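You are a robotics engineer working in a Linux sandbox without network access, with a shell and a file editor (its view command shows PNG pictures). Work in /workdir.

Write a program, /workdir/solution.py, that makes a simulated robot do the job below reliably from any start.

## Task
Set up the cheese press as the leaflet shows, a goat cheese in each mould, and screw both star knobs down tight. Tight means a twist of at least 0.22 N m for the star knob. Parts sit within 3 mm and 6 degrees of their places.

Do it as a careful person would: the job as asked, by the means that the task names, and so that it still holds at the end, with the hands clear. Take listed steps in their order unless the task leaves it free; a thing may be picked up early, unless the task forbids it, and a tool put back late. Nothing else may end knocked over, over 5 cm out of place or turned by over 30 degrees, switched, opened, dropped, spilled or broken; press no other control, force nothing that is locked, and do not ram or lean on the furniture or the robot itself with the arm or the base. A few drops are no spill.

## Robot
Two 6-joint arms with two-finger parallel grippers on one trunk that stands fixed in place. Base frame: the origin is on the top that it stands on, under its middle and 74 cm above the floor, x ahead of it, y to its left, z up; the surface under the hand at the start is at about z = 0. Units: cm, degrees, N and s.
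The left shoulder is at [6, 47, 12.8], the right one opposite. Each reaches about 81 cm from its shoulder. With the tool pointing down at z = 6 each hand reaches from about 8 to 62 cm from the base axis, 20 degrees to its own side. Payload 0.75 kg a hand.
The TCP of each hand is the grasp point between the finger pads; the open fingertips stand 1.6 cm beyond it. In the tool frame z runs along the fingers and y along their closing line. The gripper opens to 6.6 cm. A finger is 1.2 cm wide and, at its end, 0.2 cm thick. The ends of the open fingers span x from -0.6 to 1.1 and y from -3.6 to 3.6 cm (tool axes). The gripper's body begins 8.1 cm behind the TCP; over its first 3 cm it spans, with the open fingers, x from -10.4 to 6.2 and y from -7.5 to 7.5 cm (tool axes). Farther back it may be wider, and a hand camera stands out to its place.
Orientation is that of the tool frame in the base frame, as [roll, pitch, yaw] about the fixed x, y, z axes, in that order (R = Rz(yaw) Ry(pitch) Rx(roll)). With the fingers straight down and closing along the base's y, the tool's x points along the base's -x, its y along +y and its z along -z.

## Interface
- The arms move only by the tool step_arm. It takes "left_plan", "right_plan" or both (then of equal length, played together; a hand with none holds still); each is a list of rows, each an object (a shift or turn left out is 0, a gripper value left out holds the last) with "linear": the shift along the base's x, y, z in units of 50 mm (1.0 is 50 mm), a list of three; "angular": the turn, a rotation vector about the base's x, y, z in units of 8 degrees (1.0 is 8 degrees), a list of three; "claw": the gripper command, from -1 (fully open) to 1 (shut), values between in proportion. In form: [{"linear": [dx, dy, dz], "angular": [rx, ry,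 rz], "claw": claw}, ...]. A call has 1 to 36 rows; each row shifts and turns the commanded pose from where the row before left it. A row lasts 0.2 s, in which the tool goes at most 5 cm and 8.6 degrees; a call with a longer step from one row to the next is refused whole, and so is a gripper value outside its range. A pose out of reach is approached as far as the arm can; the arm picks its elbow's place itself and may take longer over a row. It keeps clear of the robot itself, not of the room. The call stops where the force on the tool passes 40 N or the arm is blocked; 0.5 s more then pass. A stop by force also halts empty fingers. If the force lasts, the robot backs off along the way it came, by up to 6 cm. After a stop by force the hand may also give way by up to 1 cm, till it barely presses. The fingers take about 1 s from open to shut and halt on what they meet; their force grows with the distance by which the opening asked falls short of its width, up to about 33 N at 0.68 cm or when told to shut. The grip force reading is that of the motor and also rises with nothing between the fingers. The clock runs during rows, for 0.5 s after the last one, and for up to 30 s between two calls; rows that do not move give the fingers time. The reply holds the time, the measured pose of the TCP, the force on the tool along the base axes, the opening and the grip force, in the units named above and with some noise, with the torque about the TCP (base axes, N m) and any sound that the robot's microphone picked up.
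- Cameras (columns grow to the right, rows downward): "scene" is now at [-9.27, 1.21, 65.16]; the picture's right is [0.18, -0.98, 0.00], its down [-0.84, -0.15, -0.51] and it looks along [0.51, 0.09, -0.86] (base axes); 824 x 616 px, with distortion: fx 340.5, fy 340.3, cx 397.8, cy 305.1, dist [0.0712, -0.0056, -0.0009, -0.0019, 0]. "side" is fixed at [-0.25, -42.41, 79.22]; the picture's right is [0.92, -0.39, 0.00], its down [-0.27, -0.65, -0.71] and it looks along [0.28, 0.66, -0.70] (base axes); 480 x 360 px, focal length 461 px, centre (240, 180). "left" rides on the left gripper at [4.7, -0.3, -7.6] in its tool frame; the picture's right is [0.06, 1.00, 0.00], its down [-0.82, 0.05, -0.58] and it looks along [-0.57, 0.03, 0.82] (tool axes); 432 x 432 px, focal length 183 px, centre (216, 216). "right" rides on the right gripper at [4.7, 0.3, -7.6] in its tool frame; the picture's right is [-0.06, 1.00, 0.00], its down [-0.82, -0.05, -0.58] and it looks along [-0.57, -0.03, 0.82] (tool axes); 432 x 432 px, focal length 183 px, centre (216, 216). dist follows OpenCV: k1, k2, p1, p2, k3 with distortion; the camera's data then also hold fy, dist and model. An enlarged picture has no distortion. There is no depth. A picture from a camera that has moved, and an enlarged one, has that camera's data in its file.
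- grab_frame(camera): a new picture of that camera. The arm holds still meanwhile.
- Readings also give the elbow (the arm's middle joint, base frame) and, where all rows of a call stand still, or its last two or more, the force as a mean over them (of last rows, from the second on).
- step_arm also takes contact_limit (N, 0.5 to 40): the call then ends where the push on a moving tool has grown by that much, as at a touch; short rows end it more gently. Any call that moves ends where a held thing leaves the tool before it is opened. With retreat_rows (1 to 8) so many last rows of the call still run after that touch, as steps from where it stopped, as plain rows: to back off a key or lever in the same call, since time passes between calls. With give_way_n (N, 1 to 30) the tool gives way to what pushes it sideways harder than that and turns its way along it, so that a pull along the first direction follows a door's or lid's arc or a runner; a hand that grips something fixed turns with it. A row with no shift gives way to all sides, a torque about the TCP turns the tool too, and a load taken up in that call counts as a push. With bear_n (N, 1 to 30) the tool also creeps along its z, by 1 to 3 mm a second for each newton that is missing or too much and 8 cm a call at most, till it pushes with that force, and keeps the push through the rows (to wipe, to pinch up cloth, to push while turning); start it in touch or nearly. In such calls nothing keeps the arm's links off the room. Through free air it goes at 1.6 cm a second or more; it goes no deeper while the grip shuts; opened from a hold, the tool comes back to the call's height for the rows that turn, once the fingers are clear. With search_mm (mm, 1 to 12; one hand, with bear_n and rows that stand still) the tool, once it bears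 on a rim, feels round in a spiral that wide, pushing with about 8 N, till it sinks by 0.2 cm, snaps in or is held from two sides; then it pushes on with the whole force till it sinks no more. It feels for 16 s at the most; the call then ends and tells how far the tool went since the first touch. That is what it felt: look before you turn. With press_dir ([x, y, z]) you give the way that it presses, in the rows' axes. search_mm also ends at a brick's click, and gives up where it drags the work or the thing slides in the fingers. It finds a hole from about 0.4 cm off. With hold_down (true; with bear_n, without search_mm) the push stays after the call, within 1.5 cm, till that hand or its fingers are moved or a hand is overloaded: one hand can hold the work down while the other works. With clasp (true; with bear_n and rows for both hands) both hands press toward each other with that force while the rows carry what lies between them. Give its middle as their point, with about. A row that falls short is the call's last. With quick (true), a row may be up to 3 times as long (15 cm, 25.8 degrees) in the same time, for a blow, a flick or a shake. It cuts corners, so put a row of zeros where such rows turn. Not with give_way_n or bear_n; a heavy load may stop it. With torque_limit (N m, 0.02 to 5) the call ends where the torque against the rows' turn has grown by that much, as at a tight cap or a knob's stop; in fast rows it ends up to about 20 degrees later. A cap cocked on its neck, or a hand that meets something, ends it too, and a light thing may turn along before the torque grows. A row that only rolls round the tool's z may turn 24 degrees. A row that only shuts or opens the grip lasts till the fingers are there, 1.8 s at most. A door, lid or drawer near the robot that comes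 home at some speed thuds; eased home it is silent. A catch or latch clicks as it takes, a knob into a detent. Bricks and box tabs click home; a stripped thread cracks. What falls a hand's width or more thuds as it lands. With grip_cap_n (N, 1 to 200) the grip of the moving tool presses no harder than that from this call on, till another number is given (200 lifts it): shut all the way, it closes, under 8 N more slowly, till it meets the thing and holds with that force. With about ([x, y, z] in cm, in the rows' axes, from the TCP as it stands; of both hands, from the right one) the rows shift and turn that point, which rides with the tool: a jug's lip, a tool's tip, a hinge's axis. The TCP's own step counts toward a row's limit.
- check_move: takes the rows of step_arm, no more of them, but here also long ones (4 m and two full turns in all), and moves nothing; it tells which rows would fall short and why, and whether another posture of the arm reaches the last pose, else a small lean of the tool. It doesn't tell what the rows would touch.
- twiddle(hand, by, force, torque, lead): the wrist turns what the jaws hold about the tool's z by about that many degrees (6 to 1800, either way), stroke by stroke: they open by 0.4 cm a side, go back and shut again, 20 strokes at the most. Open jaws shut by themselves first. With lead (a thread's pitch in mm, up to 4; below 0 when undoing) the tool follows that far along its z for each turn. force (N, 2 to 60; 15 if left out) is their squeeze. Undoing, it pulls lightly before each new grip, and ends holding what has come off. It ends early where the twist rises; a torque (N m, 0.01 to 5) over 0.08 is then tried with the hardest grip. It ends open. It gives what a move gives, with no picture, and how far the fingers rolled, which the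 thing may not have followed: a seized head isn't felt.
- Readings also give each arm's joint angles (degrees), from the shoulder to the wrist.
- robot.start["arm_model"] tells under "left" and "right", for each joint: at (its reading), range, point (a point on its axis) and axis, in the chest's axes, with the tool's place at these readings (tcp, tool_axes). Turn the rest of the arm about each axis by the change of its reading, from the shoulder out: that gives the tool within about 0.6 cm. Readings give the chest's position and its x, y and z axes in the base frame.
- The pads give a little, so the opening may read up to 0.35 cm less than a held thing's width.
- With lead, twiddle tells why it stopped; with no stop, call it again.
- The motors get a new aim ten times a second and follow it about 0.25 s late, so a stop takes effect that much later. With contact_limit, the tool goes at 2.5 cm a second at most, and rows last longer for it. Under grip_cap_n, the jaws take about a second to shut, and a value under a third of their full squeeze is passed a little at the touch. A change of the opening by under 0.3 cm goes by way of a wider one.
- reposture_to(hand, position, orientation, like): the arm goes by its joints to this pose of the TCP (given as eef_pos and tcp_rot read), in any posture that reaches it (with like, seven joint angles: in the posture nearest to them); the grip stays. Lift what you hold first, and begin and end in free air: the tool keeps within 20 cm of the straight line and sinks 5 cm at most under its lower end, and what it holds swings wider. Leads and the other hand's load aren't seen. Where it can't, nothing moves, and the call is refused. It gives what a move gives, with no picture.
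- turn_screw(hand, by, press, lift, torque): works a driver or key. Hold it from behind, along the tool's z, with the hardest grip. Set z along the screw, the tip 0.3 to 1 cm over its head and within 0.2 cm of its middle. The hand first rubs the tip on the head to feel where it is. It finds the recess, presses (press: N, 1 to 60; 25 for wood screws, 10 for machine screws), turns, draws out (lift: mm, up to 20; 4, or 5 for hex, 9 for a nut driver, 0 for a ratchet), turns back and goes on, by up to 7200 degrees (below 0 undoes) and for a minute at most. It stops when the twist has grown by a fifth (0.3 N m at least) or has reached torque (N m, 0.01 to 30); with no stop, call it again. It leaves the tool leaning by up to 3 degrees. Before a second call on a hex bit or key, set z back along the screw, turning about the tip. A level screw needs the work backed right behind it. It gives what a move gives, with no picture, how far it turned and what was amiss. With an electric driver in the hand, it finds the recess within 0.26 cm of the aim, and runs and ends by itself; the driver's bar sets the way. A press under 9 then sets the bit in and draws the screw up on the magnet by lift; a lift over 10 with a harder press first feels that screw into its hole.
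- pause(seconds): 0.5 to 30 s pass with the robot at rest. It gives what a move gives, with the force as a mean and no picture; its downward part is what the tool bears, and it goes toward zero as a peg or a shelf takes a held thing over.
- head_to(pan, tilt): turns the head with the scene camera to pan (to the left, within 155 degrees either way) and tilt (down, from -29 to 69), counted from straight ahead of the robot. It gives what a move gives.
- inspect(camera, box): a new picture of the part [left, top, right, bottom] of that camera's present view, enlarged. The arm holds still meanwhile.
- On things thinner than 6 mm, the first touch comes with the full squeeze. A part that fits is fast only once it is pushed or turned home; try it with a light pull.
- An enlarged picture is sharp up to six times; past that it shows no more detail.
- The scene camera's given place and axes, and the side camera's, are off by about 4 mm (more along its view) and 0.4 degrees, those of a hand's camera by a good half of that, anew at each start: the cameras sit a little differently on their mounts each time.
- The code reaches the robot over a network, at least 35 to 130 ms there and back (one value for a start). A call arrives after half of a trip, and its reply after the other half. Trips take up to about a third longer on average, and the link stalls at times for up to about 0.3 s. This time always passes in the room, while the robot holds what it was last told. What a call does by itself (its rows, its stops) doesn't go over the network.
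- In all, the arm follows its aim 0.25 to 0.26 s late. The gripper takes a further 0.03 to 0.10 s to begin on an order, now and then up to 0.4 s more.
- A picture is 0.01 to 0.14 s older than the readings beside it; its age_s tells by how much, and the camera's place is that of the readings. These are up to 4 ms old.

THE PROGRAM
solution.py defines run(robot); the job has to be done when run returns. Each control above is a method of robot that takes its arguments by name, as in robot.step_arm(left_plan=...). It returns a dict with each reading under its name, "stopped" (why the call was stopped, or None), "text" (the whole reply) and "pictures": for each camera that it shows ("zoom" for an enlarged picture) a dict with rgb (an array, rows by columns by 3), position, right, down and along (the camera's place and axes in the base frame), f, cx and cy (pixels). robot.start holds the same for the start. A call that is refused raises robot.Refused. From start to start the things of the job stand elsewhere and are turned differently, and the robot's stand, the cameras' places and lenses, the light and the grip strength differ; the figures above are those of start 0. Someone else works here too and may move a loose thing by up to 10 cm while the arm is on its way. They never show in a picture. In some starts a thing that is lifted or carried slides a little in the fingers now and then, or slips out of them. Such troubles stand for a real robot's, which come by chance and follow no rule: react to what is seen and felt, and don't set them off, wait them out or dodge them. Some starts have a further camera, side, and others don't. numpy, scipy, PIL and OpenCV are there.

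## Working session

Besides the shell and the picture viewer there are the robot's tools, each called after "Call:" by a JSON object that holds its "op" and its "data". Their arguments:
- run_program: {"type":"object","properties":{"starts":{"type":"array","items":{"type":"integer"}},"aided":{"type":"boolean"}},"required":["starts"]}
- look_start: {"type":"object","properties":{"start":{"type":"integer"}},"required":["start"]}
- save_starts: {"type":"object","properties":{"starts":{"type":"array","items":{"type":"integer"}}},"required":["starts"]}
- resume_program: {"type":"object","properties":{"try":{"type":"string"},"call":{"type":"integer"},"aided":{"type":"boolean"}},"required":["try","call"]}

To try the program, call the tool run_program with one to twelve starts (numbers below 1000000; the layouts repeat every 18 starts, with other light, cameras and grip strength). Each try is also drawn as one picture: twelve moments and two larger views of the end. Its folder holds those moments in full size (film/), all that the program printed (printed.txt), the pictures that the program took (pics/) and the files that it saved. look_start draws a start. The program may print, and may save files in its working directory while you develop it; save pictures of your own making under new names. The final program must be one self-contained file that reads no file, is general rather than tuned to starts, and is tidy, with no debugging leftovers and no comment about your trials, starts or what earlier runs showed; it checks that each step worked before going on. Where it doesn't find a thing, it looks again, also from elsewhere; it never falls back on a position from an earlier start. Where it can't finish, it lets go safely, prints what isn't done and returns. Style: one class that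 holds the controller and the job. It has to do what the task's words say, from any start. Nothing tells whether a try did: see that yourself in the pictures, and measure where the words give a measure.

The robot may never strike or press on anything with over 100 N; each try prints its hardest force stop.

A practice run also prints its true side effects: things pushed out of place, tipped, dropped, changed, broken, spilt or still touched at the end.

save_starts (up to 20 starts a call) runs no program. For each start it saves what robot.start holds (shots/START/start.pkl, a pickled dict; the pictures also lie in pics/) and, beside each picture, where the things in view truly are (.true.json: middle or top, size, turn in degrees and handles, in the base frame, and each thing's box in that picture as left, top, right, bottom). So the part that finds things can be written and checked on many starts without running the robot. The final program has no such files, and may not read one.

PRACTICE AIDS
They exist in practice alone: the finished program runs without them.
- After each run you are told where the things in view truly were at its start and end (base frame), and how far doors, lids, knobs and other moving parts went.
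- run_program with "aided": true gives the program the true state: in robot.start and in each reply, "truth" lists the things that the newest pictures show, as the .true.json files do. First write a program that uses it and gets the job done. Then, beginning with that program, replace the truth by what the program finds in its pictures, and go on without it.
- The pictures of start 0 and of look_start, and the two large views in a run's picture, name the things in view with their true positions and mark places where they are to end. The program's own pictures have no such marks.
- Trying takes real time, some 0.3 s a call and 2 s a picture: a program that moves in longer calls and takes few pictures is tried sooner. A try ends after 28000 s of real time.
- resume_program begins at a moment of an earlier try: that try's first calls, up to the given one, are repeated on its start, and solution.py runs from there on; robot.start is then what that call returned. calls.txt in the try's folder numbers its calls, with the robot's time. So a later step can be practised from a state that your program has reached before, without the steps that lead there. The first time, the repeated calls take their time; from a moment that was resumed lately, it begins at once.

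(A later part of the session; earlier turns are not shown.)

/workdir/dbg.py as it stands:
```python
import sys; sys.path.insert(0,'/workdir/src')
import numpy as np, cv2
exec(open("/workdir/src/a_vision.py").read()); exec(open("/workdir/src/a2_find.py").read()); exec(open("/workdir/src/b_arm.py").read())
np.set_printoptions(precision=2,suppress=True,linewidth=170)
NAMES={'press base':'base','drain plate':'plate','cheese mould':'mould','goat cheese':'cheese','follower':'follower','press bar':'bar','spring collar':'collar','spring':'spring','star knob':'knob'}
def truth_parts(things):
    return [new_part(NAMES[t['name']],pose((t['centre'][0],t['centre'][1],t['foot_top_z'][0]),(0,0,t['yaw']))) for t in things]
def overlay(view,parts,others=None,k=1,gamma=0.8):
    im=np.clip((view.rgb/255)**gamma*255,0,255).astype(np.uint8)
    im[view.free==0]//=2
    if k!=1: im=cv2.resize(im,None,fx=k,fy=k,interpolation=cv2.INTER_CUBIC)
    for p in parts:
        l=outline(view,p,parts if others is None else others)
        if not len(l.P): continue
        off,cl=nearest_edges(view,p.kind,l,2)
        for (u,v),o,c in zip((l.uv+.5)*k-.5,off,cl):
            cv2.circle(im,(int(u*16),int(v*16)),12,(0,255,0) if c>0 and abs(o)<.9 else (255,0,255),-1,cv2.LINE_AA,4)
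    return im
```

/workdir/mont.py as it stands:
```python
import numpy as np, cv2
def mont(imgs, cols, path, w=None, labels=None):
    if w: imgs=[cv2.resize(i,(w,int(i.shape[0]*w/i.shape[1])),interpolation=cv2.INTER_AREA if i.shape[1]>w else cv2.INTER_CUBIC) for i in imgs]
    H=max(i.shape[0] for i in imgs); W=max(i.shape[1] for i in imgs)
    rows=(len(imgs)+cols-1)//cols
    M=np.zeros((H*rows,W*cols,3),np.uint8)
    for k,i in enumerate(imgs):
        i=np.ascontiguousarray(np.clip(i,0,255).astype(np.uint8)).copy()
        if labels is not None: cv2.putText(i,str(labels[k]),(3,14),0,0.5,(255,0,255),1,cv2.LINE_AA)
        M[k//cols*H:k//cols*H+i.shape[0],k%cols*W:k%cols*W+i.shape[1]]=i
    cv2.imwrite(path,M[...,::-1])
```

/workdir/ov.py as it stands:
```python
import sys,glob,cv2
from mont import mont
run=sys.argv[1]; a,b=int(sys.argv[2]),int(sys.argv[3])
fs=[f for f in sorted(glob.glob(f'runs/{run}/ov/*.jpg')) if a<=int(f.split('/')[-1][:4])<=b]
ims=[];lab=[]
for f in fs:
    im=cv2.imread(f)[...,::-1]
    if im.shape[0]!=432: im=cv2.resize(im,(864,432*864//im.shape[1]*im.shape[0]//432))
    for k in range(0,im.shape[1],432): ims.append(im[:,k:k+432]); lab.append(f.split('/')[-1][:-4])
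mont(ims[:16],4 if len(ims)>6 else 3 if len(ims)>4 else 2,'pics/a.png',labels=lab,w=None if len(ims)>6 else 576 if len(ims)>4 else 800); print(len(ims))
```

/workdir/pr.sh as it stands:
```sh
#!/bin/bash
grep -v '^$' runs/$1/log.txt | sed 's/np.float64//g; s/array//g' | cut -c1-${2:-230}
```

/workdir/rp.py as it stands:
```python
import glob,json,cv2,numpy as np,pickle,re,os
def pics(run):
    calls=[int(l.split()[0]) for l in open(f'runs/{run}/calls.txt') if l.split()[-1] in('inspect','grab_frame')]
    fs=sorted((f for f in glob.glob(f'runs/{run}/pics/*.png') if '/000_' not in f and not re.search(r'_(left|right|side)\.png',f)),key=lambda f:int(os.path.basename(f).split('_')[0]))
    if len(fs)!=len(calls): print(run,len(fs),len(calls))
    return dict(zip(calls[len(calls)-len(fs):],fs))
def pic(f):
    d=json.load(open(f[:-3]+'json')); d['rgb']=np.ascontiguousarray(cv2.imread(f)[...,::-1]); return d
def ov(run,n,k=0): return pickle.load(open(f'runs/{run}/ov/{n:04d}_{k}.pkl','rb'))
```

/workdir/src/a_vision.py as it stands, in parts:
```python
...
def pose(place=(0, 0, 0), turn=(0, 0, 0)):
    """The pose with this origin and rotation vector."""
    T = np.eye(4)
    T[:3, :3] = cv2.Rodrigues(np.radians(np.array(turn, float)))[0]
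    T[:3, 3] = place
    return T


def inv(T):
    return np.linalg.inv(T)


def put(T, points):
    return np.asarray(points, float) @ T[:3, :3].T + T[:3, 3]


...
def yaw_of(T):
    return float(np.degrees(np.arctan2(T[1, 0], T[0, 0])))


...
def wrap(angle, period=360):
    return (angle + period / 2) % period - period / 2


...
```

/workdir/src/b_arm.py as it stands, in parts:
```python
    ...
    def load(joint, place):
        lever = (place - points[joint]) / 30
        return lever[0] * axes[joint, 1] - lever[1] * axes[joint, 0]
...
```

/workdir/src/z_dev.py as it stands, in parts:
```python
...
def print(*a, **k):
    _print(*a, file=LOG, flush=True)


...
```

View /workdir/pics/a.png

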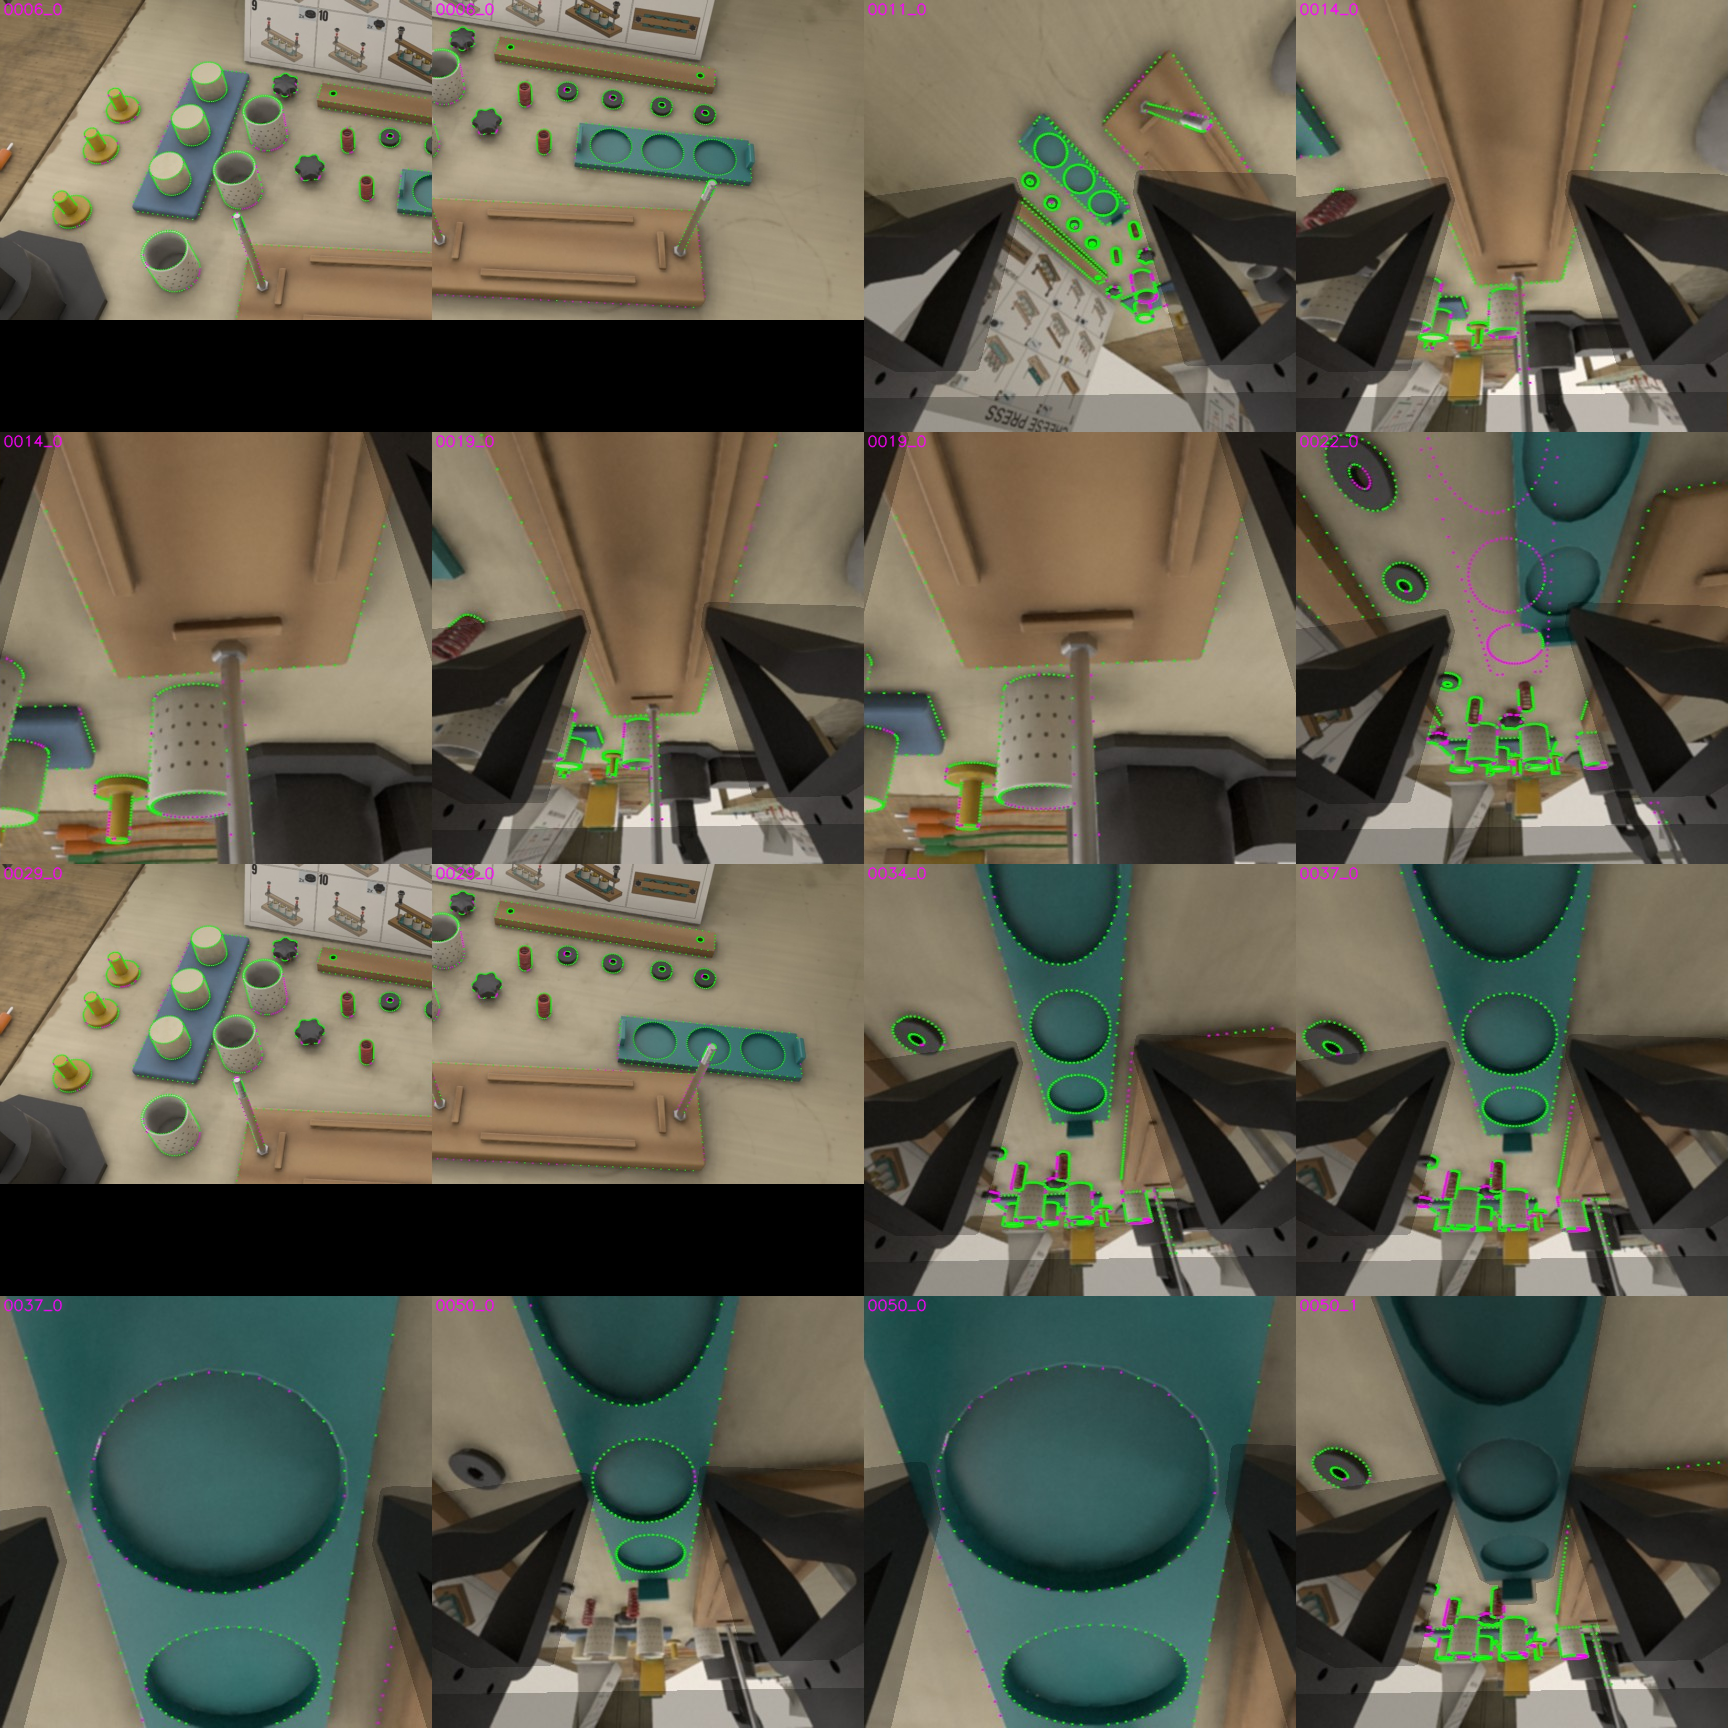

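```bash
cd /workdir && ./pr.sh 015_start4 170 | awk '$1>=440 || $1 !~ /^[0-9]/' | head -70
```

```text
 440  457     in hand [-0.   -0.    0.01  0.1  -0.01 -0.01] 0.95 0.85 82
 440  457    look left [-0.01  0.    0.04  0.09  0.11 -0.02] [0.92] bas:0.85 pla:1.00 bar:1.00 mou:0.98 mou:0.91 che:0.60 fol:0.85 col:0.95 col:0.95
 448  464     steer 7 miss 0.12
 449  465       lower 0.74 [ 0.12 -0.04  0.12 -0.11 -0.28  0.09] [0.2, -0.6, 3.1]
 450  466       lower 0.50 [ 0.12 -0.01  0.13 -0.11 -0.27  0.09] [0.5, -0.7, 2.9]
 451  467       lower 0.25 [ 0.1  -0.07  0.27 -0.11 -0.28  0.08] [0.2, -0.3, 3.6]
 452  468       lower 0.25 [-0.09  0.02 -0.14  0.01  0.18 -0.41] [-0.4, -1.5, 3.2]
 453  468       lower 0.00 [-0.11  0.05 -0.28 -0.1   0.14 -0.02] [0.6, -4.7, 3.0]
 453  468   entered follower 0 left -0.28
 454  470       lower 0.00 [-0.06 -0.14  0.04 -0.61  0.12  0.24] [-0.8, 3.6, 1.5]
 454  470   seated follower left 0.04
 459  473    look left [-0.01 -0.01 -0.02 -0.   -0.05 -0.1 ] [0.85] bas:0.90 pla:0.93 bar:1.00 mou:0.90 mou:1.00 fol:0.78 *fol:0.62 col:0.90 col:1.00 [-0.12 -0.05  0.  ]
 460  474 ======== checkpoint bar
 460  474 fetch bar [47.17  3.88] left cost 4.3 yaw -90 [ 0.28  0.08 -0.96] 
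 463  478    look left [ 0.   -0.09 -0.13  0.09 -0.17  0.17] [0.87] bas:0.74 pla:0.71 bar:1.00 mou:0.93 mou:0.98 mou:1.00 fol:0.71 fol:0.84 fol:0.72 col:0.94 col:0.87 col
 465  480     steer 2 miss 0.17
 467  480    look left [-0.01  0.03  0.05  0.05  0.03 -0.08] [0.89] bas:0.80 pla:0.69 bar:1.00 mou:0.92 mou:1.00 mou:1.00 fol:0.62 fol:0.67 fol:0.82 kno:0.79 col:0.97 col
 470  487     steer 1 miss 0.07
 471  487    look left [0.22 0.01 0.13 0.01 0.28 0.13] [0.98] *bar:0.99 col:0.95 col:1.00 [ 0.01 -0.02  0.01]
 473  489     steer 2 miss 0.19
 475  489    look left [ 0.    0.02 -0.01 -0.05  0.07  0.11] [0.96] *bar:0.99 col:0.92 col:0.93 [ 0.03 -0.03  0.09]
 479  492     steer 4 miss 0.08
 480  493       lower 1.53 [-0.08  0.06 -0.16  0.02  0.   -0.11] [-2.0, 1.9, 2.6]
 481  494       lower 1.02 [-0.05  0.05 -0.08  0.12  0.09  0.26] [-6.9, 7.2, 1.6]
 482  495       lower 0.51 [-0.14  0.05 -0.16 -0.1   0.1   0.03] [-2.4, 1.5, 2.2]
 483  495       lower 0.00 [-0.21  0.06 -0.22  0.19  0.41 -0.17] [-8.6, 8.1, 2.0]
 484  496     steer 1 miss 0.08
 485  498   gripped bar 3.35 31.8 [ 0.02 -0.03  0.14]
 488  499     in hand [ 0.07  0.03 -0.06  0.05 -0.2   0.23] 1.0 1.0 108
 488  499    look left [-0.04 -0.05 -0.1   0.02 -0.01 -0.05] [0.92] col:0.92 col:0.92
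 490  503     in hand [ 0.04 -0.   -0.03 -0.11 -0.    0.  ] 0.91 0.93 85
 490  503    look left [-0.12  0.09 -0.09 -0.36 -0.34  0.04] [0.92] bas:0.96 col:1.00 col:0.87 col:0.97 col:1.00
 493  506     steer 3 miss 0.15
 494  506     in hand [ 0.05  0.01  0.01 -0.01 -0.17  0.11] 0.83 0.56 84
 494  506    look left [ 0.01 -0.01 -0.01  0.03 -0.06  0.  ] [0.89] bas:0.95 kno:0.81 col:1.00 col:0.98 col:0.94 col:0.83
 496  506    head [ 0.21 -0.12  0.05  0.1   0.   -0.3 ] 0.5 0.69
 499  510     steer 3 miss 0.06
 500  511       lower 0.83 [-0.15 -0.01 -0.02 -0.12  0.05  0.08] [1.0, -4.0, 1.1]
 501  512       lower 0.62 [-0.15 -0.   -0.06 -0.12  0.15 -0.06] [-0.3, 0.1, 1.1]
 502  512       lower 0.41 [-0.12  0.04 -0.06  0.17  0.27 -0.08] [-0.1, -2.0, 2.8]
 503  513       lower 0.21 [-0.11  0.04 -0.09  0.08  0.17 -0.17] [-0.2, -2.2, 4.1]
 504  514       lower 0.00 [-0.07  0.05 -0.    0.08  0.18 -0.27] [0.5, -1.5, 2.9]
 504  514   entered bar 0 left -0.00
 505  515       lower 6.23 [-0.06  0.    0.02 -0.11  0.08 -0.37] [0.0, -1.7, 4.9]
 506  516       lower 5.66 [-0.06 -0.03  0.36 -0.51  0.05 -0.4 ] [1.6, -3.5, 10.9]
 507  516       lower 5.66 [-0.1  -0.06  0.08 -0.47 -0.53 -0.52] [-0.6, 0.5, 4.8]
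 508  517       lower 5.10 [-0.11 -0.11  0.44 -0.47 -0.53 -0.53] [0.4, -4.9, 12.1]
 509  518       lower 5.10 [-0.08 -0.12  0.35 -0.69 -0.16 -0.36] [1.0, -5.5, 16.6]
 509  518   seated bar left 5.45
 509  518 MISHAP the bar is stuck on its way down
     <512 step_arm: the left upper arm leant on something, up to 6 N | stopped in row 34 (left hand): the held thing left the tool; the commanded pose is now the measured
Traceback (most recent call last):
  File "solution.py", line 1318, in work
    self.fill(slot)
    ~~~~~~~~~^^^^^^
  File "solution.py", line 1281, in fill
    self.put_down(arm, slot)
    ~~~~~~~~~~~~~^^^^^^^^^^^
  File "solution.py", line 1203, in put_down
    raise Mishap(f'the {kind} is stuck on its way down')
<run_path>.Mishap: the bar is stuck on its way down
During handling of the above exception, another exception occurred:
Traceback (most recent call last):
  File "solution.py", line 1425, in run
    job.work()
    ~~~~~~~~^^
  File "solution.py", line 1321, in work
    self.recover()
    ~~~~~~~~~~~~^^
  File "solution.py", line 1307, in recover
```

```bash
cd /workdir && ./pr.sh 015_start3 150 | awk '$1>=468 && $1<=565' | head -70
```

```text
 468  482     steer 1 miss 0.09
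 470  482    look left [-0.04 -0.01 -0.07 -0.04 -0.11 -0.01] [0.92] *bar:0.99 col:0.78 [ 0.    0.03 -0.02]
 470  482     steer 0 miss 0.05
 471  483       lower 1.53 [-0.18  0.01 -0.25  0.01 -0.05 -0.24] [1.4, -0.8, 2.6]
 472  484       lower 1.02 [-0.06 -0.04 -0.02 -0.09 -0.15 -0.02] [-2.7, 3.1, 2.8]
 473  485       lower 0.51 [-0.18  0.13 -0.4   0.01 -0.05  0.16] [-0.3, 1.1, 2.9]
 474  486       lower 0.00 [-0.12  0.09 -0.08  0.01 -0.15  0.09] [-3.2, 3.3, 2.8]
 477  488     steer 3 miss 0.04
 478  490   gripped bar 3.39 32.4 [-0.03 -0.03 -0.01]
 481  491     in hand [ 0.02  0.03  0.03 -0.06 -0.15 -0.14] 0.99 1.0 111
 481  491    look left [ 0.03  0.01  0.05  0.04 -0.03  0.  ] [0.76] col:0.79
 483  496     in hand [ 0.02 -0.01 -0.   -0.07 -0.06 -0.03] 0.94 0.94 85
 483  496    look left [-0.    0.07 -0.04 -0.12  0.04  0.03] [0.9] bas:1.00 pla:0.83 mou:0.92 col:0.97 col:0.92 col:0.91
 486  499     steer 3 miss 0.10
 487  499     in hand [ 0.04  0.01  0.02 -0.01 -0.19  0.05] 0.94 0.94 86
 487  499    look left [-0.16  0.08 -0.15 -0.19 -0.46 -0.11] [0.92] bas:1.00 col:0.95 col:1.00 col:0.92
 489  499    head [-0.02 -0.03 -0.05 -0.04  0.   -0.04] 0.71 0.19
 494  504     steer 5 miss 0.05
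 495  505       lower 0.86 [-0.03  0.06 -0.06  0.08  0.15  0.1 ] [0.3, -0.9, 3.0]
 496  506       lower 0.64 [-0.02  0.08 -0.05  0.08  0.15  0.1 ] [0.3, -0.4, 3.6]
 497  507       lower 0.43 [0.   0.07 0.06 0.08 0.15 0.1 ] [-0.2, -2.3, 6.8]
 498  508       lower 0.21 [-0.01  0.08  0.25 -0.05  0.09  0.03] [0.4, -1.7, 11.3]
 499  508       lower 0.21 [-0.02  0.1   0.23 -0.39  0.01 -0.12] [-2.1, 5.9, 8.0]
 499  508   BLOCKED bar 0 left 0.45
 503  512     steer 4 miss 0.11
 504  512     in hand [ 0.02  0.   -0.06 -0.11 -0.81  0.17] 0.95 0.95 85
 504  512    look left [-0.09  0.02 -0.13  0.05 -0.47  0.02] [0.97] bas:1.00 col:1.00 col:0.98 col:1.00
 506  512    head [-0.05 -0.04 -0.02  0.14 -0.01 -0.48] 0.64 0.14
 510  516     steer 4 miss 0.05
 511  517       lower 0.82 [ 0.05  0.02  0.01 -0.01 -0.13  0.03] [1.2, -2.0, 2.0]
 512  518       lower 0.62 [ 0.05 -0.01 -0.   -0.04 -0.22  0.06] [0.7, -2.3, 2.6]
 513  519       lower 0.41 [ 0.06 -0.04  0.05 -0.16 -0.28  0.09] [1.1, -2.1, 5.9]
 514  520       lower 0.21 [ 0.07 -0.09  0.26 -0.29 -0.34  0.01] [0.8, -2.9, 9.9]
 515  520       lower 0.21 [ 0.08 -0.09  0.26 -0.42 -0.1  -0.04] [0.8, -3.2, 7.8]
 515  520   BLOCKED bar 1 left 0.46
 523  527     steer 7 miss 0.10
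 524  528       lower 0.88 [-0.07  0.03 -0.09  0.18  0.11 -0.24] [0.0, -1.0, 2.8]
 525  528       lower 0.66 [ 0.07  0.08  0.01  0.06  0.05 -0.02] [1.1, -5.0, 3.2]
 526  530       lower 0.44 [ 0.08  0.03  0.02 -0.04  0.08 -0.02] [-0.2, -1.9, 6.3]
 527  530       lower 0.22 [ 0.08  0.02  0.24 -0.04  0.08 -0.02] [0.3, -0.9, 10.5]
 528  531       lower 0.22 [ 0.09 -0.02  0.24 -0.29 -0.04  0.03] [1.1, -2.0, 13.9]
 528  531   BLOCKED bar 2 left 0.45
 535  537     steer 7 miss 0.08
 536  538       lower 0.84 [-0.02  0.06 -0.1  -0.01  0.18  0.05] [0.3, -0.7, 1.1]
 537  538       lower 0.63 [-0.04  0.06 -0.05 -0.01  0.18  0.05] [1.5, -2.8, 2.7]
 538  539       lower 0.42 [-0.01  0.02  0.01 -0.14  0.12  0.08] [0.9, -2.3, 7.8]
 539  540       lower 0.21 [ 0.   -0.03  0.22 -0.26  0.06  0.1 ] [0.8, -3.6, 9.8]
 540  541       lower 0.21 [ 0.   -0.03  0.22 -0.39 -0.    0.13] [0.6, -2.9, 13.3]
 540  541   BLOCKED bar 3 left 0.43
 544  544     steer 4 miss 0.05
 545  545       lower 0.88 [ 0.09  0.07 -0.01 -0.04  0.08  0.18] [4.0, -8.4, 2.7]
 546  546       lower 0.66 [ 0.09  0.08 -0.15 -0.04  0.09  0.18] [1.2, -1.7, 2.4]
 547  547       lower 0.44 [ 0.09  0.06  0.02 -0.04  0.09  0.18] [-2.5, 9.0, -4.5]
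 548  548       lower 0.22 [ 0.1   0.02  0.25 -0.54 -0.16  0.18] [1.3, -4.6, 10.2]
 549  548       lower 0.22 [ 0.1   0.01  0.25 -0.42 -0.1   0.16] [-1.4, 9.3, 2.5]
 549  548   BLOCKED bar 4 left 0.47
 557  555     steer 7 miss 0.11
 558  556       lower 0.81 [-0.   -0.03  0.05 -0.23  0.15 -0.12] [-0.1, -0.8, 2.4]
 559  557       lower 0.61 [-0.02 -0.01  0.05 -0.23  0.15 -0.12] [0.6, -1.0, 3.0]
 560  558       lower 0.41 [-0.01 -0.03  0.09 -0.23  0.15 -0.02] [1.0, -1.8, 2.0]
 561  558       lower 0.20 [ 0.01 -0.05  0.24 -0.26  0.06  0.  ] [2.3, -2.2, 8.3]
 562  559       lower 0.20 [-0.   -0.06  0.24 -0.61 -0.03 -0.05] [-0.6, 1.9, 5.1]
 562  559   BLOCKED bar 5 left 0.44
 562  559 MISHAP the bar did not go into its place
```

```bash
cd /workdir && python3 ov.py 015_start3 487 506; python3 - <<'EOF'
from rp import *
from mont import mont
ims=[]
for run,ns in (('015_start3',(489,506)),('015_start4',(496,)),('015_start12',None),('015_start10',None),('015_start7',None)):
    if ns is None: ns=[int(l.split()[0]) for l in open(f'runs/{run}/log.txt') if ' head [' in l and int(l.split()[0])>300][:1]
    for n in ns: ims.append(cv2.imread(f'runs/{run}/ov/{n:04d}_0.jpg')[...,::-1])
mont(ims,2,'pics/b.png')
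EOF
```

```text
8
```

View /workdir/pics/b.png

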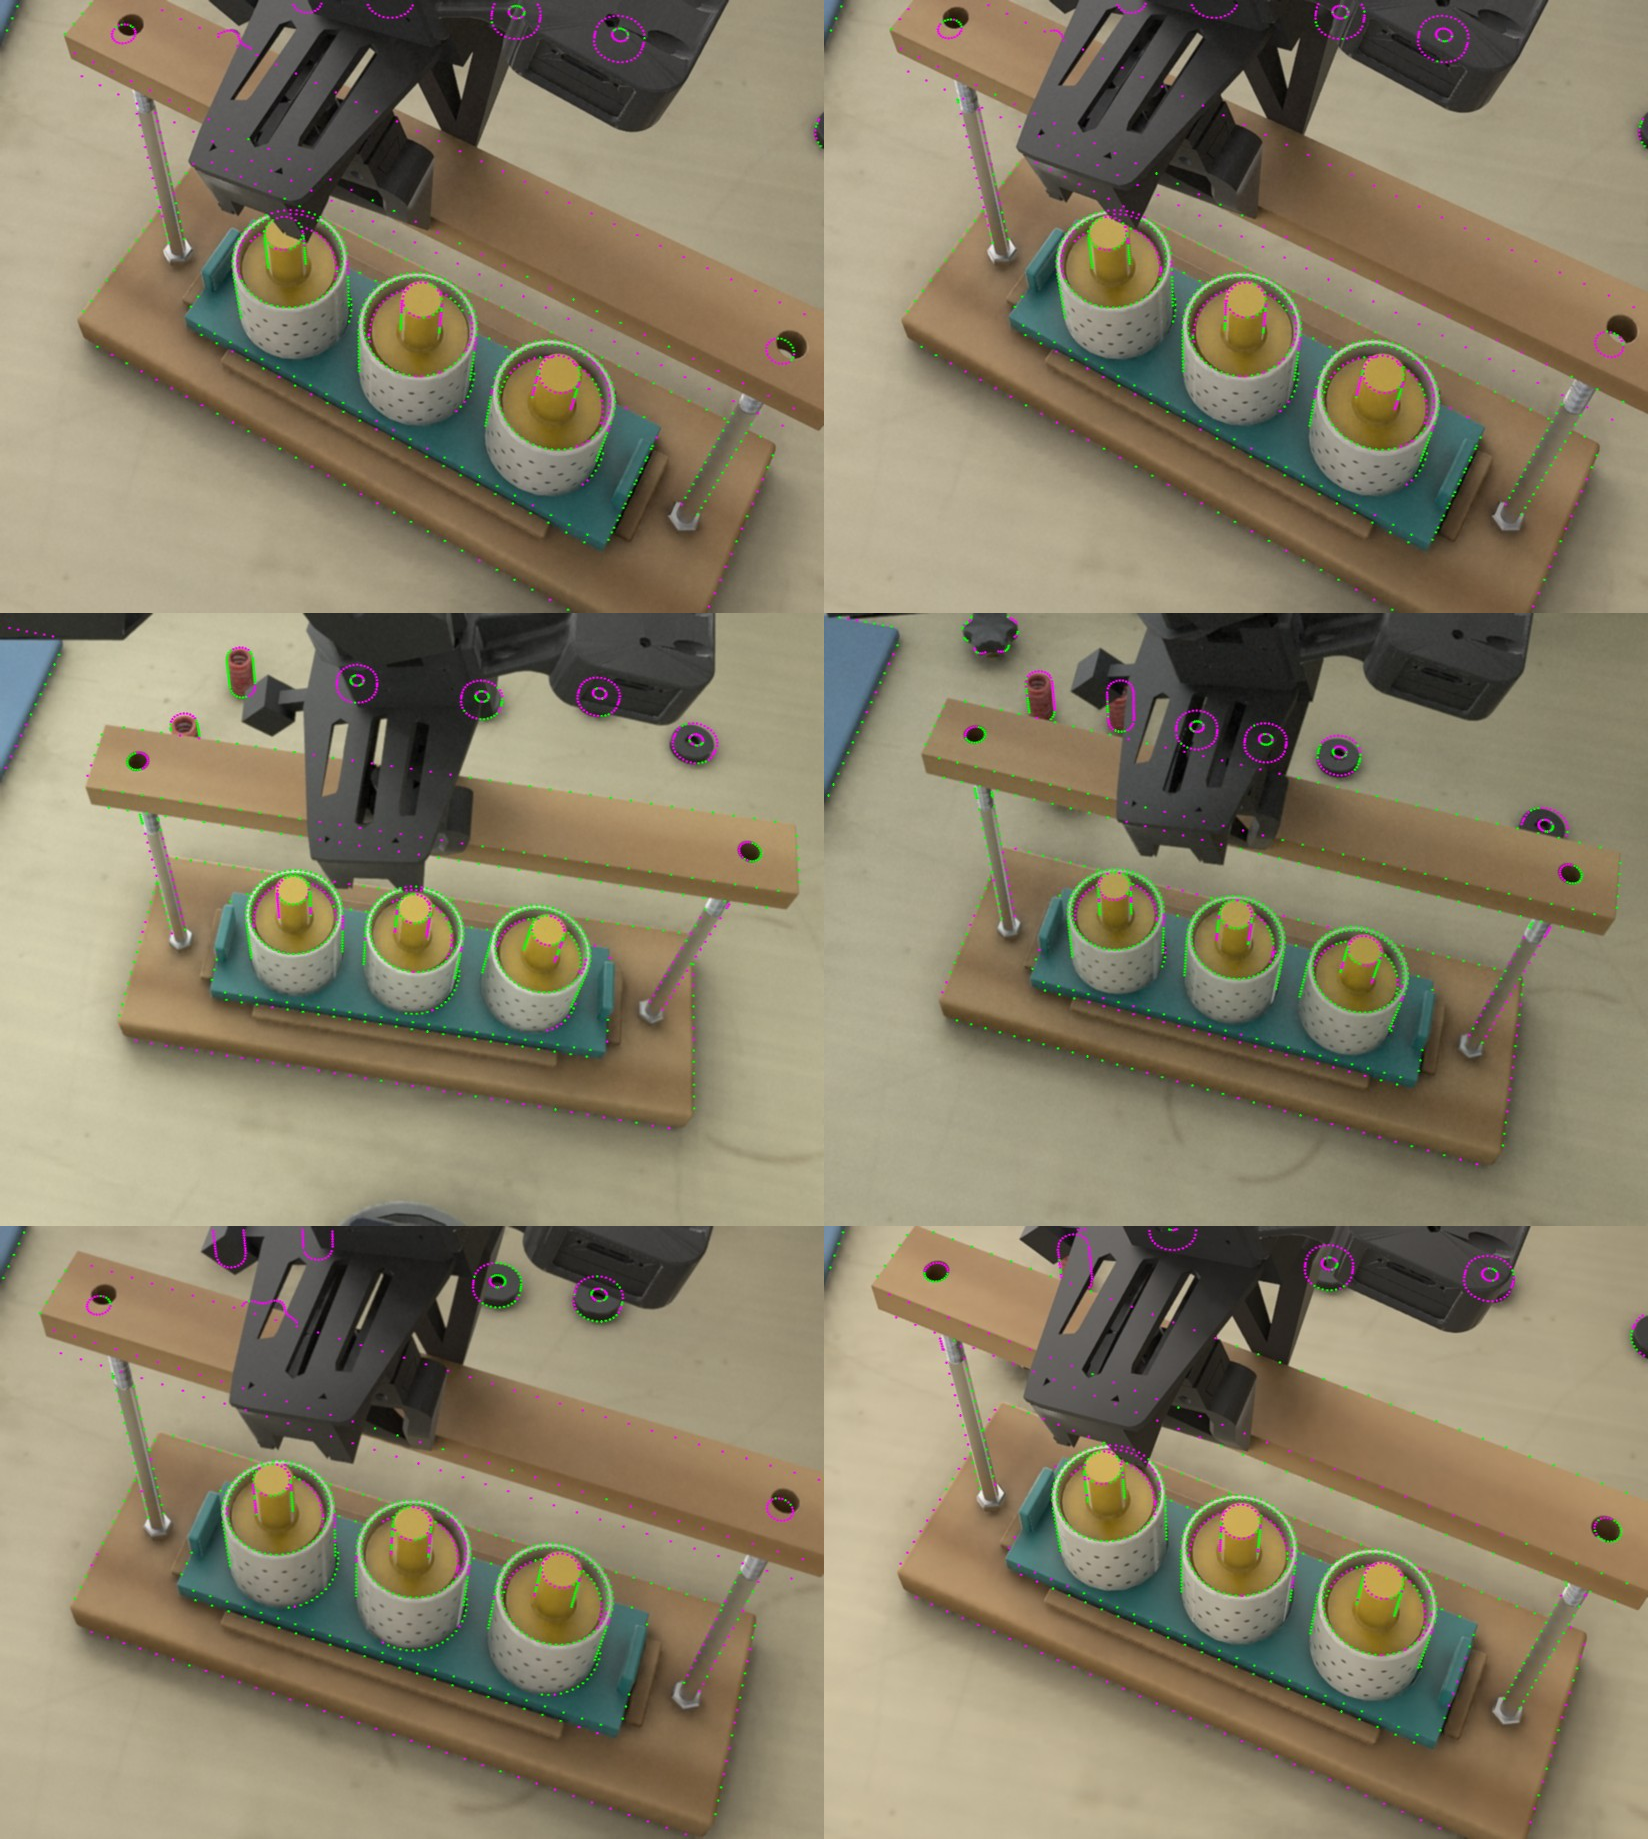

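```bash
cd /workdir && cat > t26.py <<'EOF'
from dbg import *
from rp import *
import sys
o=ov('015_start3',489); print(o['truth'][0] if isinstance(o['truth'],list) else list(o['truth'].items())[0])
for s in (3,4,7,10,12,0,5,1):
    run=f'015_start{s}'; print(run); c=0
    for f in sorted(glob.glob(f'runs/{run}/ov/*.pkl')):
        o=pickle.load(open(f,'rb'))
        arm=[a for a in o['arms'] if a['held'] and a['held'].kind=='bar']
        if not arm: continue
        arm=Record(**arm[0])
        tr=o['truth']; tr=tr if isinstance(tr,list) else sum(tr.values(),[])
        tb=[t for t in tr if t['name']=='press bar']; tbase=[t for t in tr if t['name']=='press base']
        base=[T for k,T,st in o['parts'] if k=='base']; bar=[T for k,T,st in o['parts'] if k=='bar']
        if not (tb and tbase and base): continue
        TB=pose((*tbase[0]['centre'][:2],0),(0,0,tbase[0]['yaw']))
        if not bar: bar=[o['views'][0]['T']@inv(arm.mount)@inv(arm.grip)]; tag='hand'
        else: tag='head'
        e=put(inv(base[0]),put(bar[0],(0,0,.8))); t=put(inv(TB),tb[0]['centre'])
        print('  ',f[-10:-4],tag,'est',e,'%.1f'%wrap(yaw_of(bar[0])-yaw_of(base[0]),180),'true',t,wrap(tb[0]['yaw']-tbase[0]['yaw'],180),'err',e-t,'base err',base[0][:2,3]-TB[:2,3], tb[0].get('foot_top_z'))
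        c+=1
        if c>5: break
EOF
python3 t26.py
```

```text
{'name': 'press base', 'centre': [17.5, 4.7, 9.4], 'size': [32.0, 11.0, 18.7], 'yaw': -108.0, 'tilt': 0, 'foot_top_z': [0.0, 18.7]}
015_start3
   0483_1 hand est [ 0.5   0.83 24.8 ] 0.1 true [ 0.7   0.75 24.9 ] 0.0 err [-0.2   0.08 -0.1 ] base err [0.29 0.05] [23.8, 26.0]
   0487_1 hand est [-0.09 -0.19 20.29] -0.2 true [ 0.22 -0.03 20.6 ] 0.0 err [-0.31 -0.16 -0.31] base err [0.29 0.05] [19.6, 21.5]
   0489_0 head est [-0.06 -0.2  20.24] -0.2 true [ 0.22 -0.03 20.6 ] 0.0 err [-0.28 -0.17 -0.36] base err [0.29 0.05] [19.6, 21.5]
   0504_1 hand est [-0.06 -0.07 20.6 ] 0.1 true [ 0.25  0.19 21.  ] 1.0 err [-0.31 -0.26 -0.4 ] base err [0.29 0.05] [20.0, 22.0]
   0506_0 head est [-0.01 -0.11 20.58] -0.4 true [ 0.25  0.19 21.  ] 1.0 err [-0.26 -0.3  -0.42] base err [0.29 0.05] [20.0, 22.0]
   0569_0 head est [-45.84  -2.03  27.42] -72.3 true [-45.77  -1.83  27.7 ] -72.0 err [-0.06 -0.2  -0.28] base err [0.29 0.05] [22.6, 32.7]
015_start4
   0490_1 hand est [ 0.73 -0.   24.35] -0.1 true [ 0.91  0.15 24.4 ] -1.0 err [-0.18 -0.15 -0.05] base err [ 0.25 -0.11] [23.5, 25.4]
   0494_1 hand est [-0.13 -0.03 20.38] -0.1 true [ 0.01  0.1  20.5 ] -1.0 err [-0.13 -0.13 -0.12] base err [ 0.25 -0.11] [19.5, 21.5]
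   0496_0 head est [ 0.01  0.17 20.44] -0.4 true [ 0.01  0.1  20.5 ] -1.0 err [ 0.    0.07 -0.06] base err [ 0.25 -0.11] [19.5, 21.5]
015_start7
   0514_1 hand est [ 0.8   0.54 24.53] 0.1 true [ 0.67  0.67 24.6 ] 0.0 err [ 0.13 -0.13 -0.07] base err [-0.25 -0.07] [23.6, 25.5]
   0518_1 hand est [-0.07 -0.05 20.45] -0.1 true [-0.14  0.17 20.6 ] 0.0 err [ 0.08 -0.23 -0.15] base err [-0.25 -0.07] [19.7, 21.4]
   0520_0 head est [-0.06  0.19 20.46] -0.3 true [-0.14  0.17 20.6 ] 0.0 err [ 0.09  0.02 -0.14] base err [-0.25 -0.07] [19.7, 21.4]
   0547_0 head est [-46.15   2.15  27.31] -78.8 true [-44.49   4.09  27.2 ] -82.0 err [-1.66 -1.94  0.11] base err [-1.45 -1.27] [20.8, 33.7]
   0554_1 hand est [-0.09 -0.09 20.42] -0.1 true [ 1.2  -0.52 20.3 ] -4.0 err [-1.29  0.43  0.12] base err [-1.45 -1.27] [19.4, 21.3]
   0556_0 head est [-0.13 -0.19 20.37] -0.0 true [ 1.2  -0.52 20.4 ] -4.0 err [-1.33  0.33 -0.03] base err [-1.45 -1.27] [19.4, 21.3]
015_start10
   0491_1 hand est [ 0.82  0.75 24.85] 0.2 true [ 0.78  0.92 24.9 ] 0.0 err [ 0.04 -0.16 -0.05] base err [0.4 0. ] [24.0, 25.9]
   0496_1 hand est [-0.09 -0.23 20.48] -0.3 true [-0.   0.  20.7] 0.0 err [-0.09 -0.23 -0.22] base err [0.4 0. ] [19.8, 21.7]
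   0498_0 head est [-0.21 -0.21 20.52] -0.3 true [-0.   0.  20.7] 0.0 err [-0.21 -0.21 -0.18] base err [0.4 0. ] [19.8, 21.7]
   0521_0 head est [-45.17   3.43  26.88] -82.9 true [-45.15   3.65  27.1 ] -83.0 err [-0.02 -0.22 -0.22] base err [0.4 0. ] [21.7, 32.5]
   0524_1 hand est [ 0.11 -0.14 21.64] 0.2 true [ 0.21 -0.07 21.8 ] 0.0 err [-0.1  -0.07 -0.16] base err [0.4 0. ] [20.5, 23.0]
   0527_1 hand est [ 0.04 -0.08 20.48] 0.2 true [ 0.09  0.11 20.7 ] 0.0 err [-0.05 -0.19 -0.22] base err [0.4 0. ] [19.8, 21.6]
015_start12
   0523_1 hand est [ 0.8   0.63 24.38] -0.7 true [ 0.96  0.67 24.4 ] -1.0 err [-0.16 -0.04 -0.02] base err [-0.18 -0.23] [23.4, 25.4]
   0526_1 hand est [ 0.14 -0.1  20.42] 0.3 true [ 0.1   0.01 20.6 ] 0.0 err [ 0.04 -0.1  -0.18] base err [-0.18 -0.23] [19.7, 21.5]
   0528_0 head est [ 0.09  0.16 20.51] 0.3 true [ 0.1   0.01 20.6 ] 0.0 err [-0.01  0.15 -0.09] base err [-0.18 -0.23] [19.7, 21.5]
   0556_0 head est [-47.05   4.63  27.28] -86.7 true [-46.85   4.84  27.3 ] -87.0 err [-0.2  -0.21 -0.02] base err [-0.08 -0.43] [23.2, 31.4]
   0565_1 hand est [-0.04  0.   20.39] -0.1 true [-0.03  0.4  20.6 ] -1.0 err [-0.02 -0.4  -0.21] base err [-0.08 -0.43] [19.5, 21.7]
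   0567_0 head est [ 0.02  0.06 20.45] 0.2 true [ 0.08  0.31 20.6 ] -1.0 err [-0.06 -0.24 -0.15] base err [-0.08 -0.43] [19.5, 21.8]
015_start0
   0573_1 hand est [ 1.3   0.46 24.3 ] -0.4 true [ 1.24  0.7  24.5 ] 0.0 err [ 0.06 -0.24 -0.2 ] base err [-0.1   0.18] [23.5, 25.6]
   0577_1 hand est [ 0.03 -0.14 20.84] 0.2 true [-0.18  0.13 20.9 ] 0.0 err [ 0.21 -0.27 -0.06] base err [-0.1   0.18] [19.8, 22.0]
   0579_0 head est [-0.2   0.01 20.88] 0.4 true [-0.18  0.13 20.9 ] 0.0 err [-0.02 -0.13 -0.02] base err [-0.1   0.18] [19.8, 22.0]
   0586_0 head est [-41.05  17.71  27.49] 79.5 true [-41.18  17.52  27.4 ] 79.0 err [0.13 0.19 0.09] base err [-0.1   0.18] [24.6, 30.3]
   0589_1 hand est [-0.22 -0.41 22.13] -0.0 true [-0.07 -0.39 21.9 ] 0.0 err [-0.15 -0.02  0.23] base err [-0.1   0.18] [20.9, 23.0]
   0596_1 hand est [ 0.13 -0.18 20.38] -0.1 true [ 0.18 -0.13 20.4 ] 0.0 err [-0.05 -0.05 -0.02] base err [-0.1   0.18] [19.4, 21.3]
015_start5
   0510_1 hand est [-1.01  0.68 24.37] 0.0 true [-1.02  0.73 24.4 ] 0.0 err [ 0.01 -0.05 -0.03] base err [0.23 0.22] [23.3, 25.4]
   0516_1 hand est [-0.06  0.05 20.72] -0.1 true [-0.09  0.11 20.6 ] 0.0 err [ 0.03 -0.06  0.12] base err [0.23 0.22] [19.7, 21.6]
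   0518_0 head est [-0.08  0.05 20.64] 0.0 true [-0.09  0.11 20.6 ] 0.0 err [ 0.01 -0.07  0.04] base err [0.23 0.22] [19.7, 21.6]
015_start1
   0535_1 hand est [ 0.48  0.69 24.46] -0.4 true [ 1.03  0.89 24.6 ] -1.0 err [-0.54 -0.2  -0.14] base err [0.4  0.44] [23.6, 25.5]
   0541_1 hand est [ 0.36 -0.01 20.59] 0.4 true [ 0.78  0.27 20.7 ] 0.0 err [-0.42 -0.28 -0.11] base err [0.4  0.44] [19.7, 21.8]
   0543_0 head est [ 0.43  0.01 20.45] 0.7 true [ 0.78  0.27 20.7 ] 0.0 err [-0.35 -0.26 -0.25] base err [0.4  0.44] [19.7, 21.8]
   0550_0 head est [-47.61   3.99  28.35] -84.0 true [-46.85   4.23  28.5 ] -85.0 err [-0.77 -0.24 -0.15] base err [0.4  0.44] [23.6, 33.4]
   0557_1 hand est [ 0.13  0.02 20.66] 0.0 true [ 0.47  0.34 20.7 ] -1.0 err [-0.35 -0.32 -0.04] base err [0.4  0.44] [19.6, 21.8]
   0559_0 head est [ 0.1  -0.01 20.49] 0.1 true [ 0.47  0.34 20.7 ] -1.0 err [-0.37 -0.35 -0.21] base err [0.4  0.44] [19.6, 21.8]
```

```bash
cd /workdir && ./pr.sh 015_start5 190 | awk '$1>=975 || $1 !~ /^[0-9]/' | grep -v '^  *\(File\|~\|self\|job\|raise\)' | head -60; tail -5 runs/015_start5/calls.txt
```

```text
 975  967     steer 7 miss 0.12
 976  968       lower 1.46 [ 0.05  0.05  0.03  0.23 -0.09  0.01] [0.0, 1.7, 2.3]
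 977  969       lower 0.97 [ 0.01 -0.01  0.02  0.23 -0.09 -0.07] [0.2, 1.5, 3.5]
 978  970       lower 0.49 [ 0.06  0.06 -0.03  0.32 -0.13 -0.16] [0.4, 0.4, 3.3]
 979  970       lower 0.00 [ 0.02  0.04  0.03  0.24 -0.08 -0.15] [0.5, 2.6, 3.0]
 979  970     steer 0 miss 0.06
 980  972   gripped knob 3.59 17.8 [-0.04  0.   -0.03]
 983  974     in hand [ 0.03 -0.   -0.33  0.02  0.11 -0.01] 1.0 1.0 76
 983  974    look right [-0.09  0.35 -0.14 -0.06 -0.36 -0.56] [0.46, 0.38] pla:0.43 kno:0.51
 985  980     in hand [-0.01 -0.    0.02  0.02  0.2  -0.03] 0.83 0.83 35
 985  980    look right [-0.03 -0.24  0.34 -0.23 -0.14  0.86] [0.76] bas:0.95 pla:0.87 bar:0.62 mou:1.00 mou:1.00 mou:1.00 fol:0.14 col:0.77 col:0.92
 987  982     steer 2 miss 0.10
 989  982     in hand [ 0.02  0.   -0.04  0.1   0.07 -0.05] 0.88 0.85 75
 989  982    look right [ 0.   -0.01 -0.01  0.01  0.05 -0.13] [0.79] bas:0.95 pla:0.91 bar:0.48 mou:1.00 mou:1.00 mou:1.00 fol:0.31 col:0.60 col:0.98
 997  989     steer 7 miss 0.09
 998  990       lower 0.65 [ 0.03 -0.   -0.    0.43  0.   -0.01] [0.4, 1.5, 3.2]
 999  990       lower 0.43 [ 0.05  0.03  0.1   0.3   0.03 -0.11] [0.9, 2.7, 2.8]
1000  991       lower 0.22 [ 0.04  0.02  0.21  0.3   0.03 -0.1 ] [1.8, 3.2, 12.0]
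1001  992       lower 0.22 [ 0.05  0.01  0.2   0.49 -0.08 -0.1 ] [0.8, 3.2, 13.9]
1001  992   BLOCKED knob 0 left 0.41
1003  992     in hand [ 0.01  0.   -0.   -0.02  0.19  0.05] 0.81 0.83 75
1003  992    look right [ 0.    0.02 -0.01  0.05  0.02 -0.01] [0.85] bas:0.97 pla:0.96 bar:0.72 mou:1.00 mou:1.00 fol:0.42 spr:0.72 col:0.94
1004  996     turned -149.18963487741408 [0.   0.02 0.  ] [1.2, 2.7, 11.9] [-0.22, -0.02, -0.03] 3.59
1005  999     turned -148.74263176157606 [-0.    0.01  0.  ] [-2.3, -4.2, 3.0] [0.11, -0.09, 0.0] 3.59
1006 1002     turned -148.66905289107515 [0.   0.01 0.  ] [0.5, 2.5, 7.5] [0.04, -0.06, 0.05] 3.59
1008 1002     in hand [-0.    0.   -0.   -0.03 -0.09  0.05] 0.81 0.87 75
1008 1002    look right [ 0.01  0.01  0.   -0.14 -0.01 -0.05] [0.87] bas:1.00 pla:0.94 bar:0.71 mou:1.00 mou:1.00 fol:0.50 spr:0.73 col:0.94
     <1009 twiddle: fingers rolled: 360.0 | strokes: 5>
1009 1073     screwed 174.08628396746272 [ 21.23 -11.75  17.66] [ 0.1  -0.    2.55] 6.59
1011 1073    look right [ 0.2  -0.06 -0.13  0.46  0.04  0.41] [0.62] bas:0.88 pla:0.83 bar:0.33 mou:1.00 fol:0.41 spr:1.00 *kno:0.89 col:0.58 col:0.98 [-0.01  0.1  25.35]
1011 1073     seen [ 21.22 -11.65  18.3 ] [ 0.14 -0.25  1.79] 0.8887150963147481
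1012 1074 MISHAP the right arm is at the end of its reach
1016 1079     via 7 0 False
1016 1079     via 7 0 False
1016 1079     via 7 45 False
1016 1079     via 7 45 False
1016 1079     via 7 90 False
1016 1079     via 7 90 False
1016 1079     via 7 135 False
1016 1079     via 7 135 False
1016 1079     via 7 180 False
1016 1079     via 7 180 False
1016 1079     via 7 225 False
1016 1079     via 7 225 False
1016 1079     via 7 270 False
1016 1079     via 7 270 False
1016 1079     via 7 315 False
1016 1079     via 7 315 False
1016 1079     via 14 0 False
1016 1079     via 14 0 False
1016 1079     via 14 45 False
1016 1079     via 14 45 False
1016 1079     via 14 90 False
1016 1079     via 14 90 False
1016 1079     via 14 135 False
1016 1079     via 14 135 False
1016 1079     via 14 180 False
1016 1079     via 14 180 False
1016 1079     via 14 225 False
1016 1079     via 14 225 False
1012 1074.3 s step_arm
1013 1075.4 s pause
1014 1076.3 s step_arm
1015 1077.4 s pause
1016 1078.8 s step_arm
```

```bash
cd /workdir && python3 ov.py 015_start5 975 1012
```

```text
20
```

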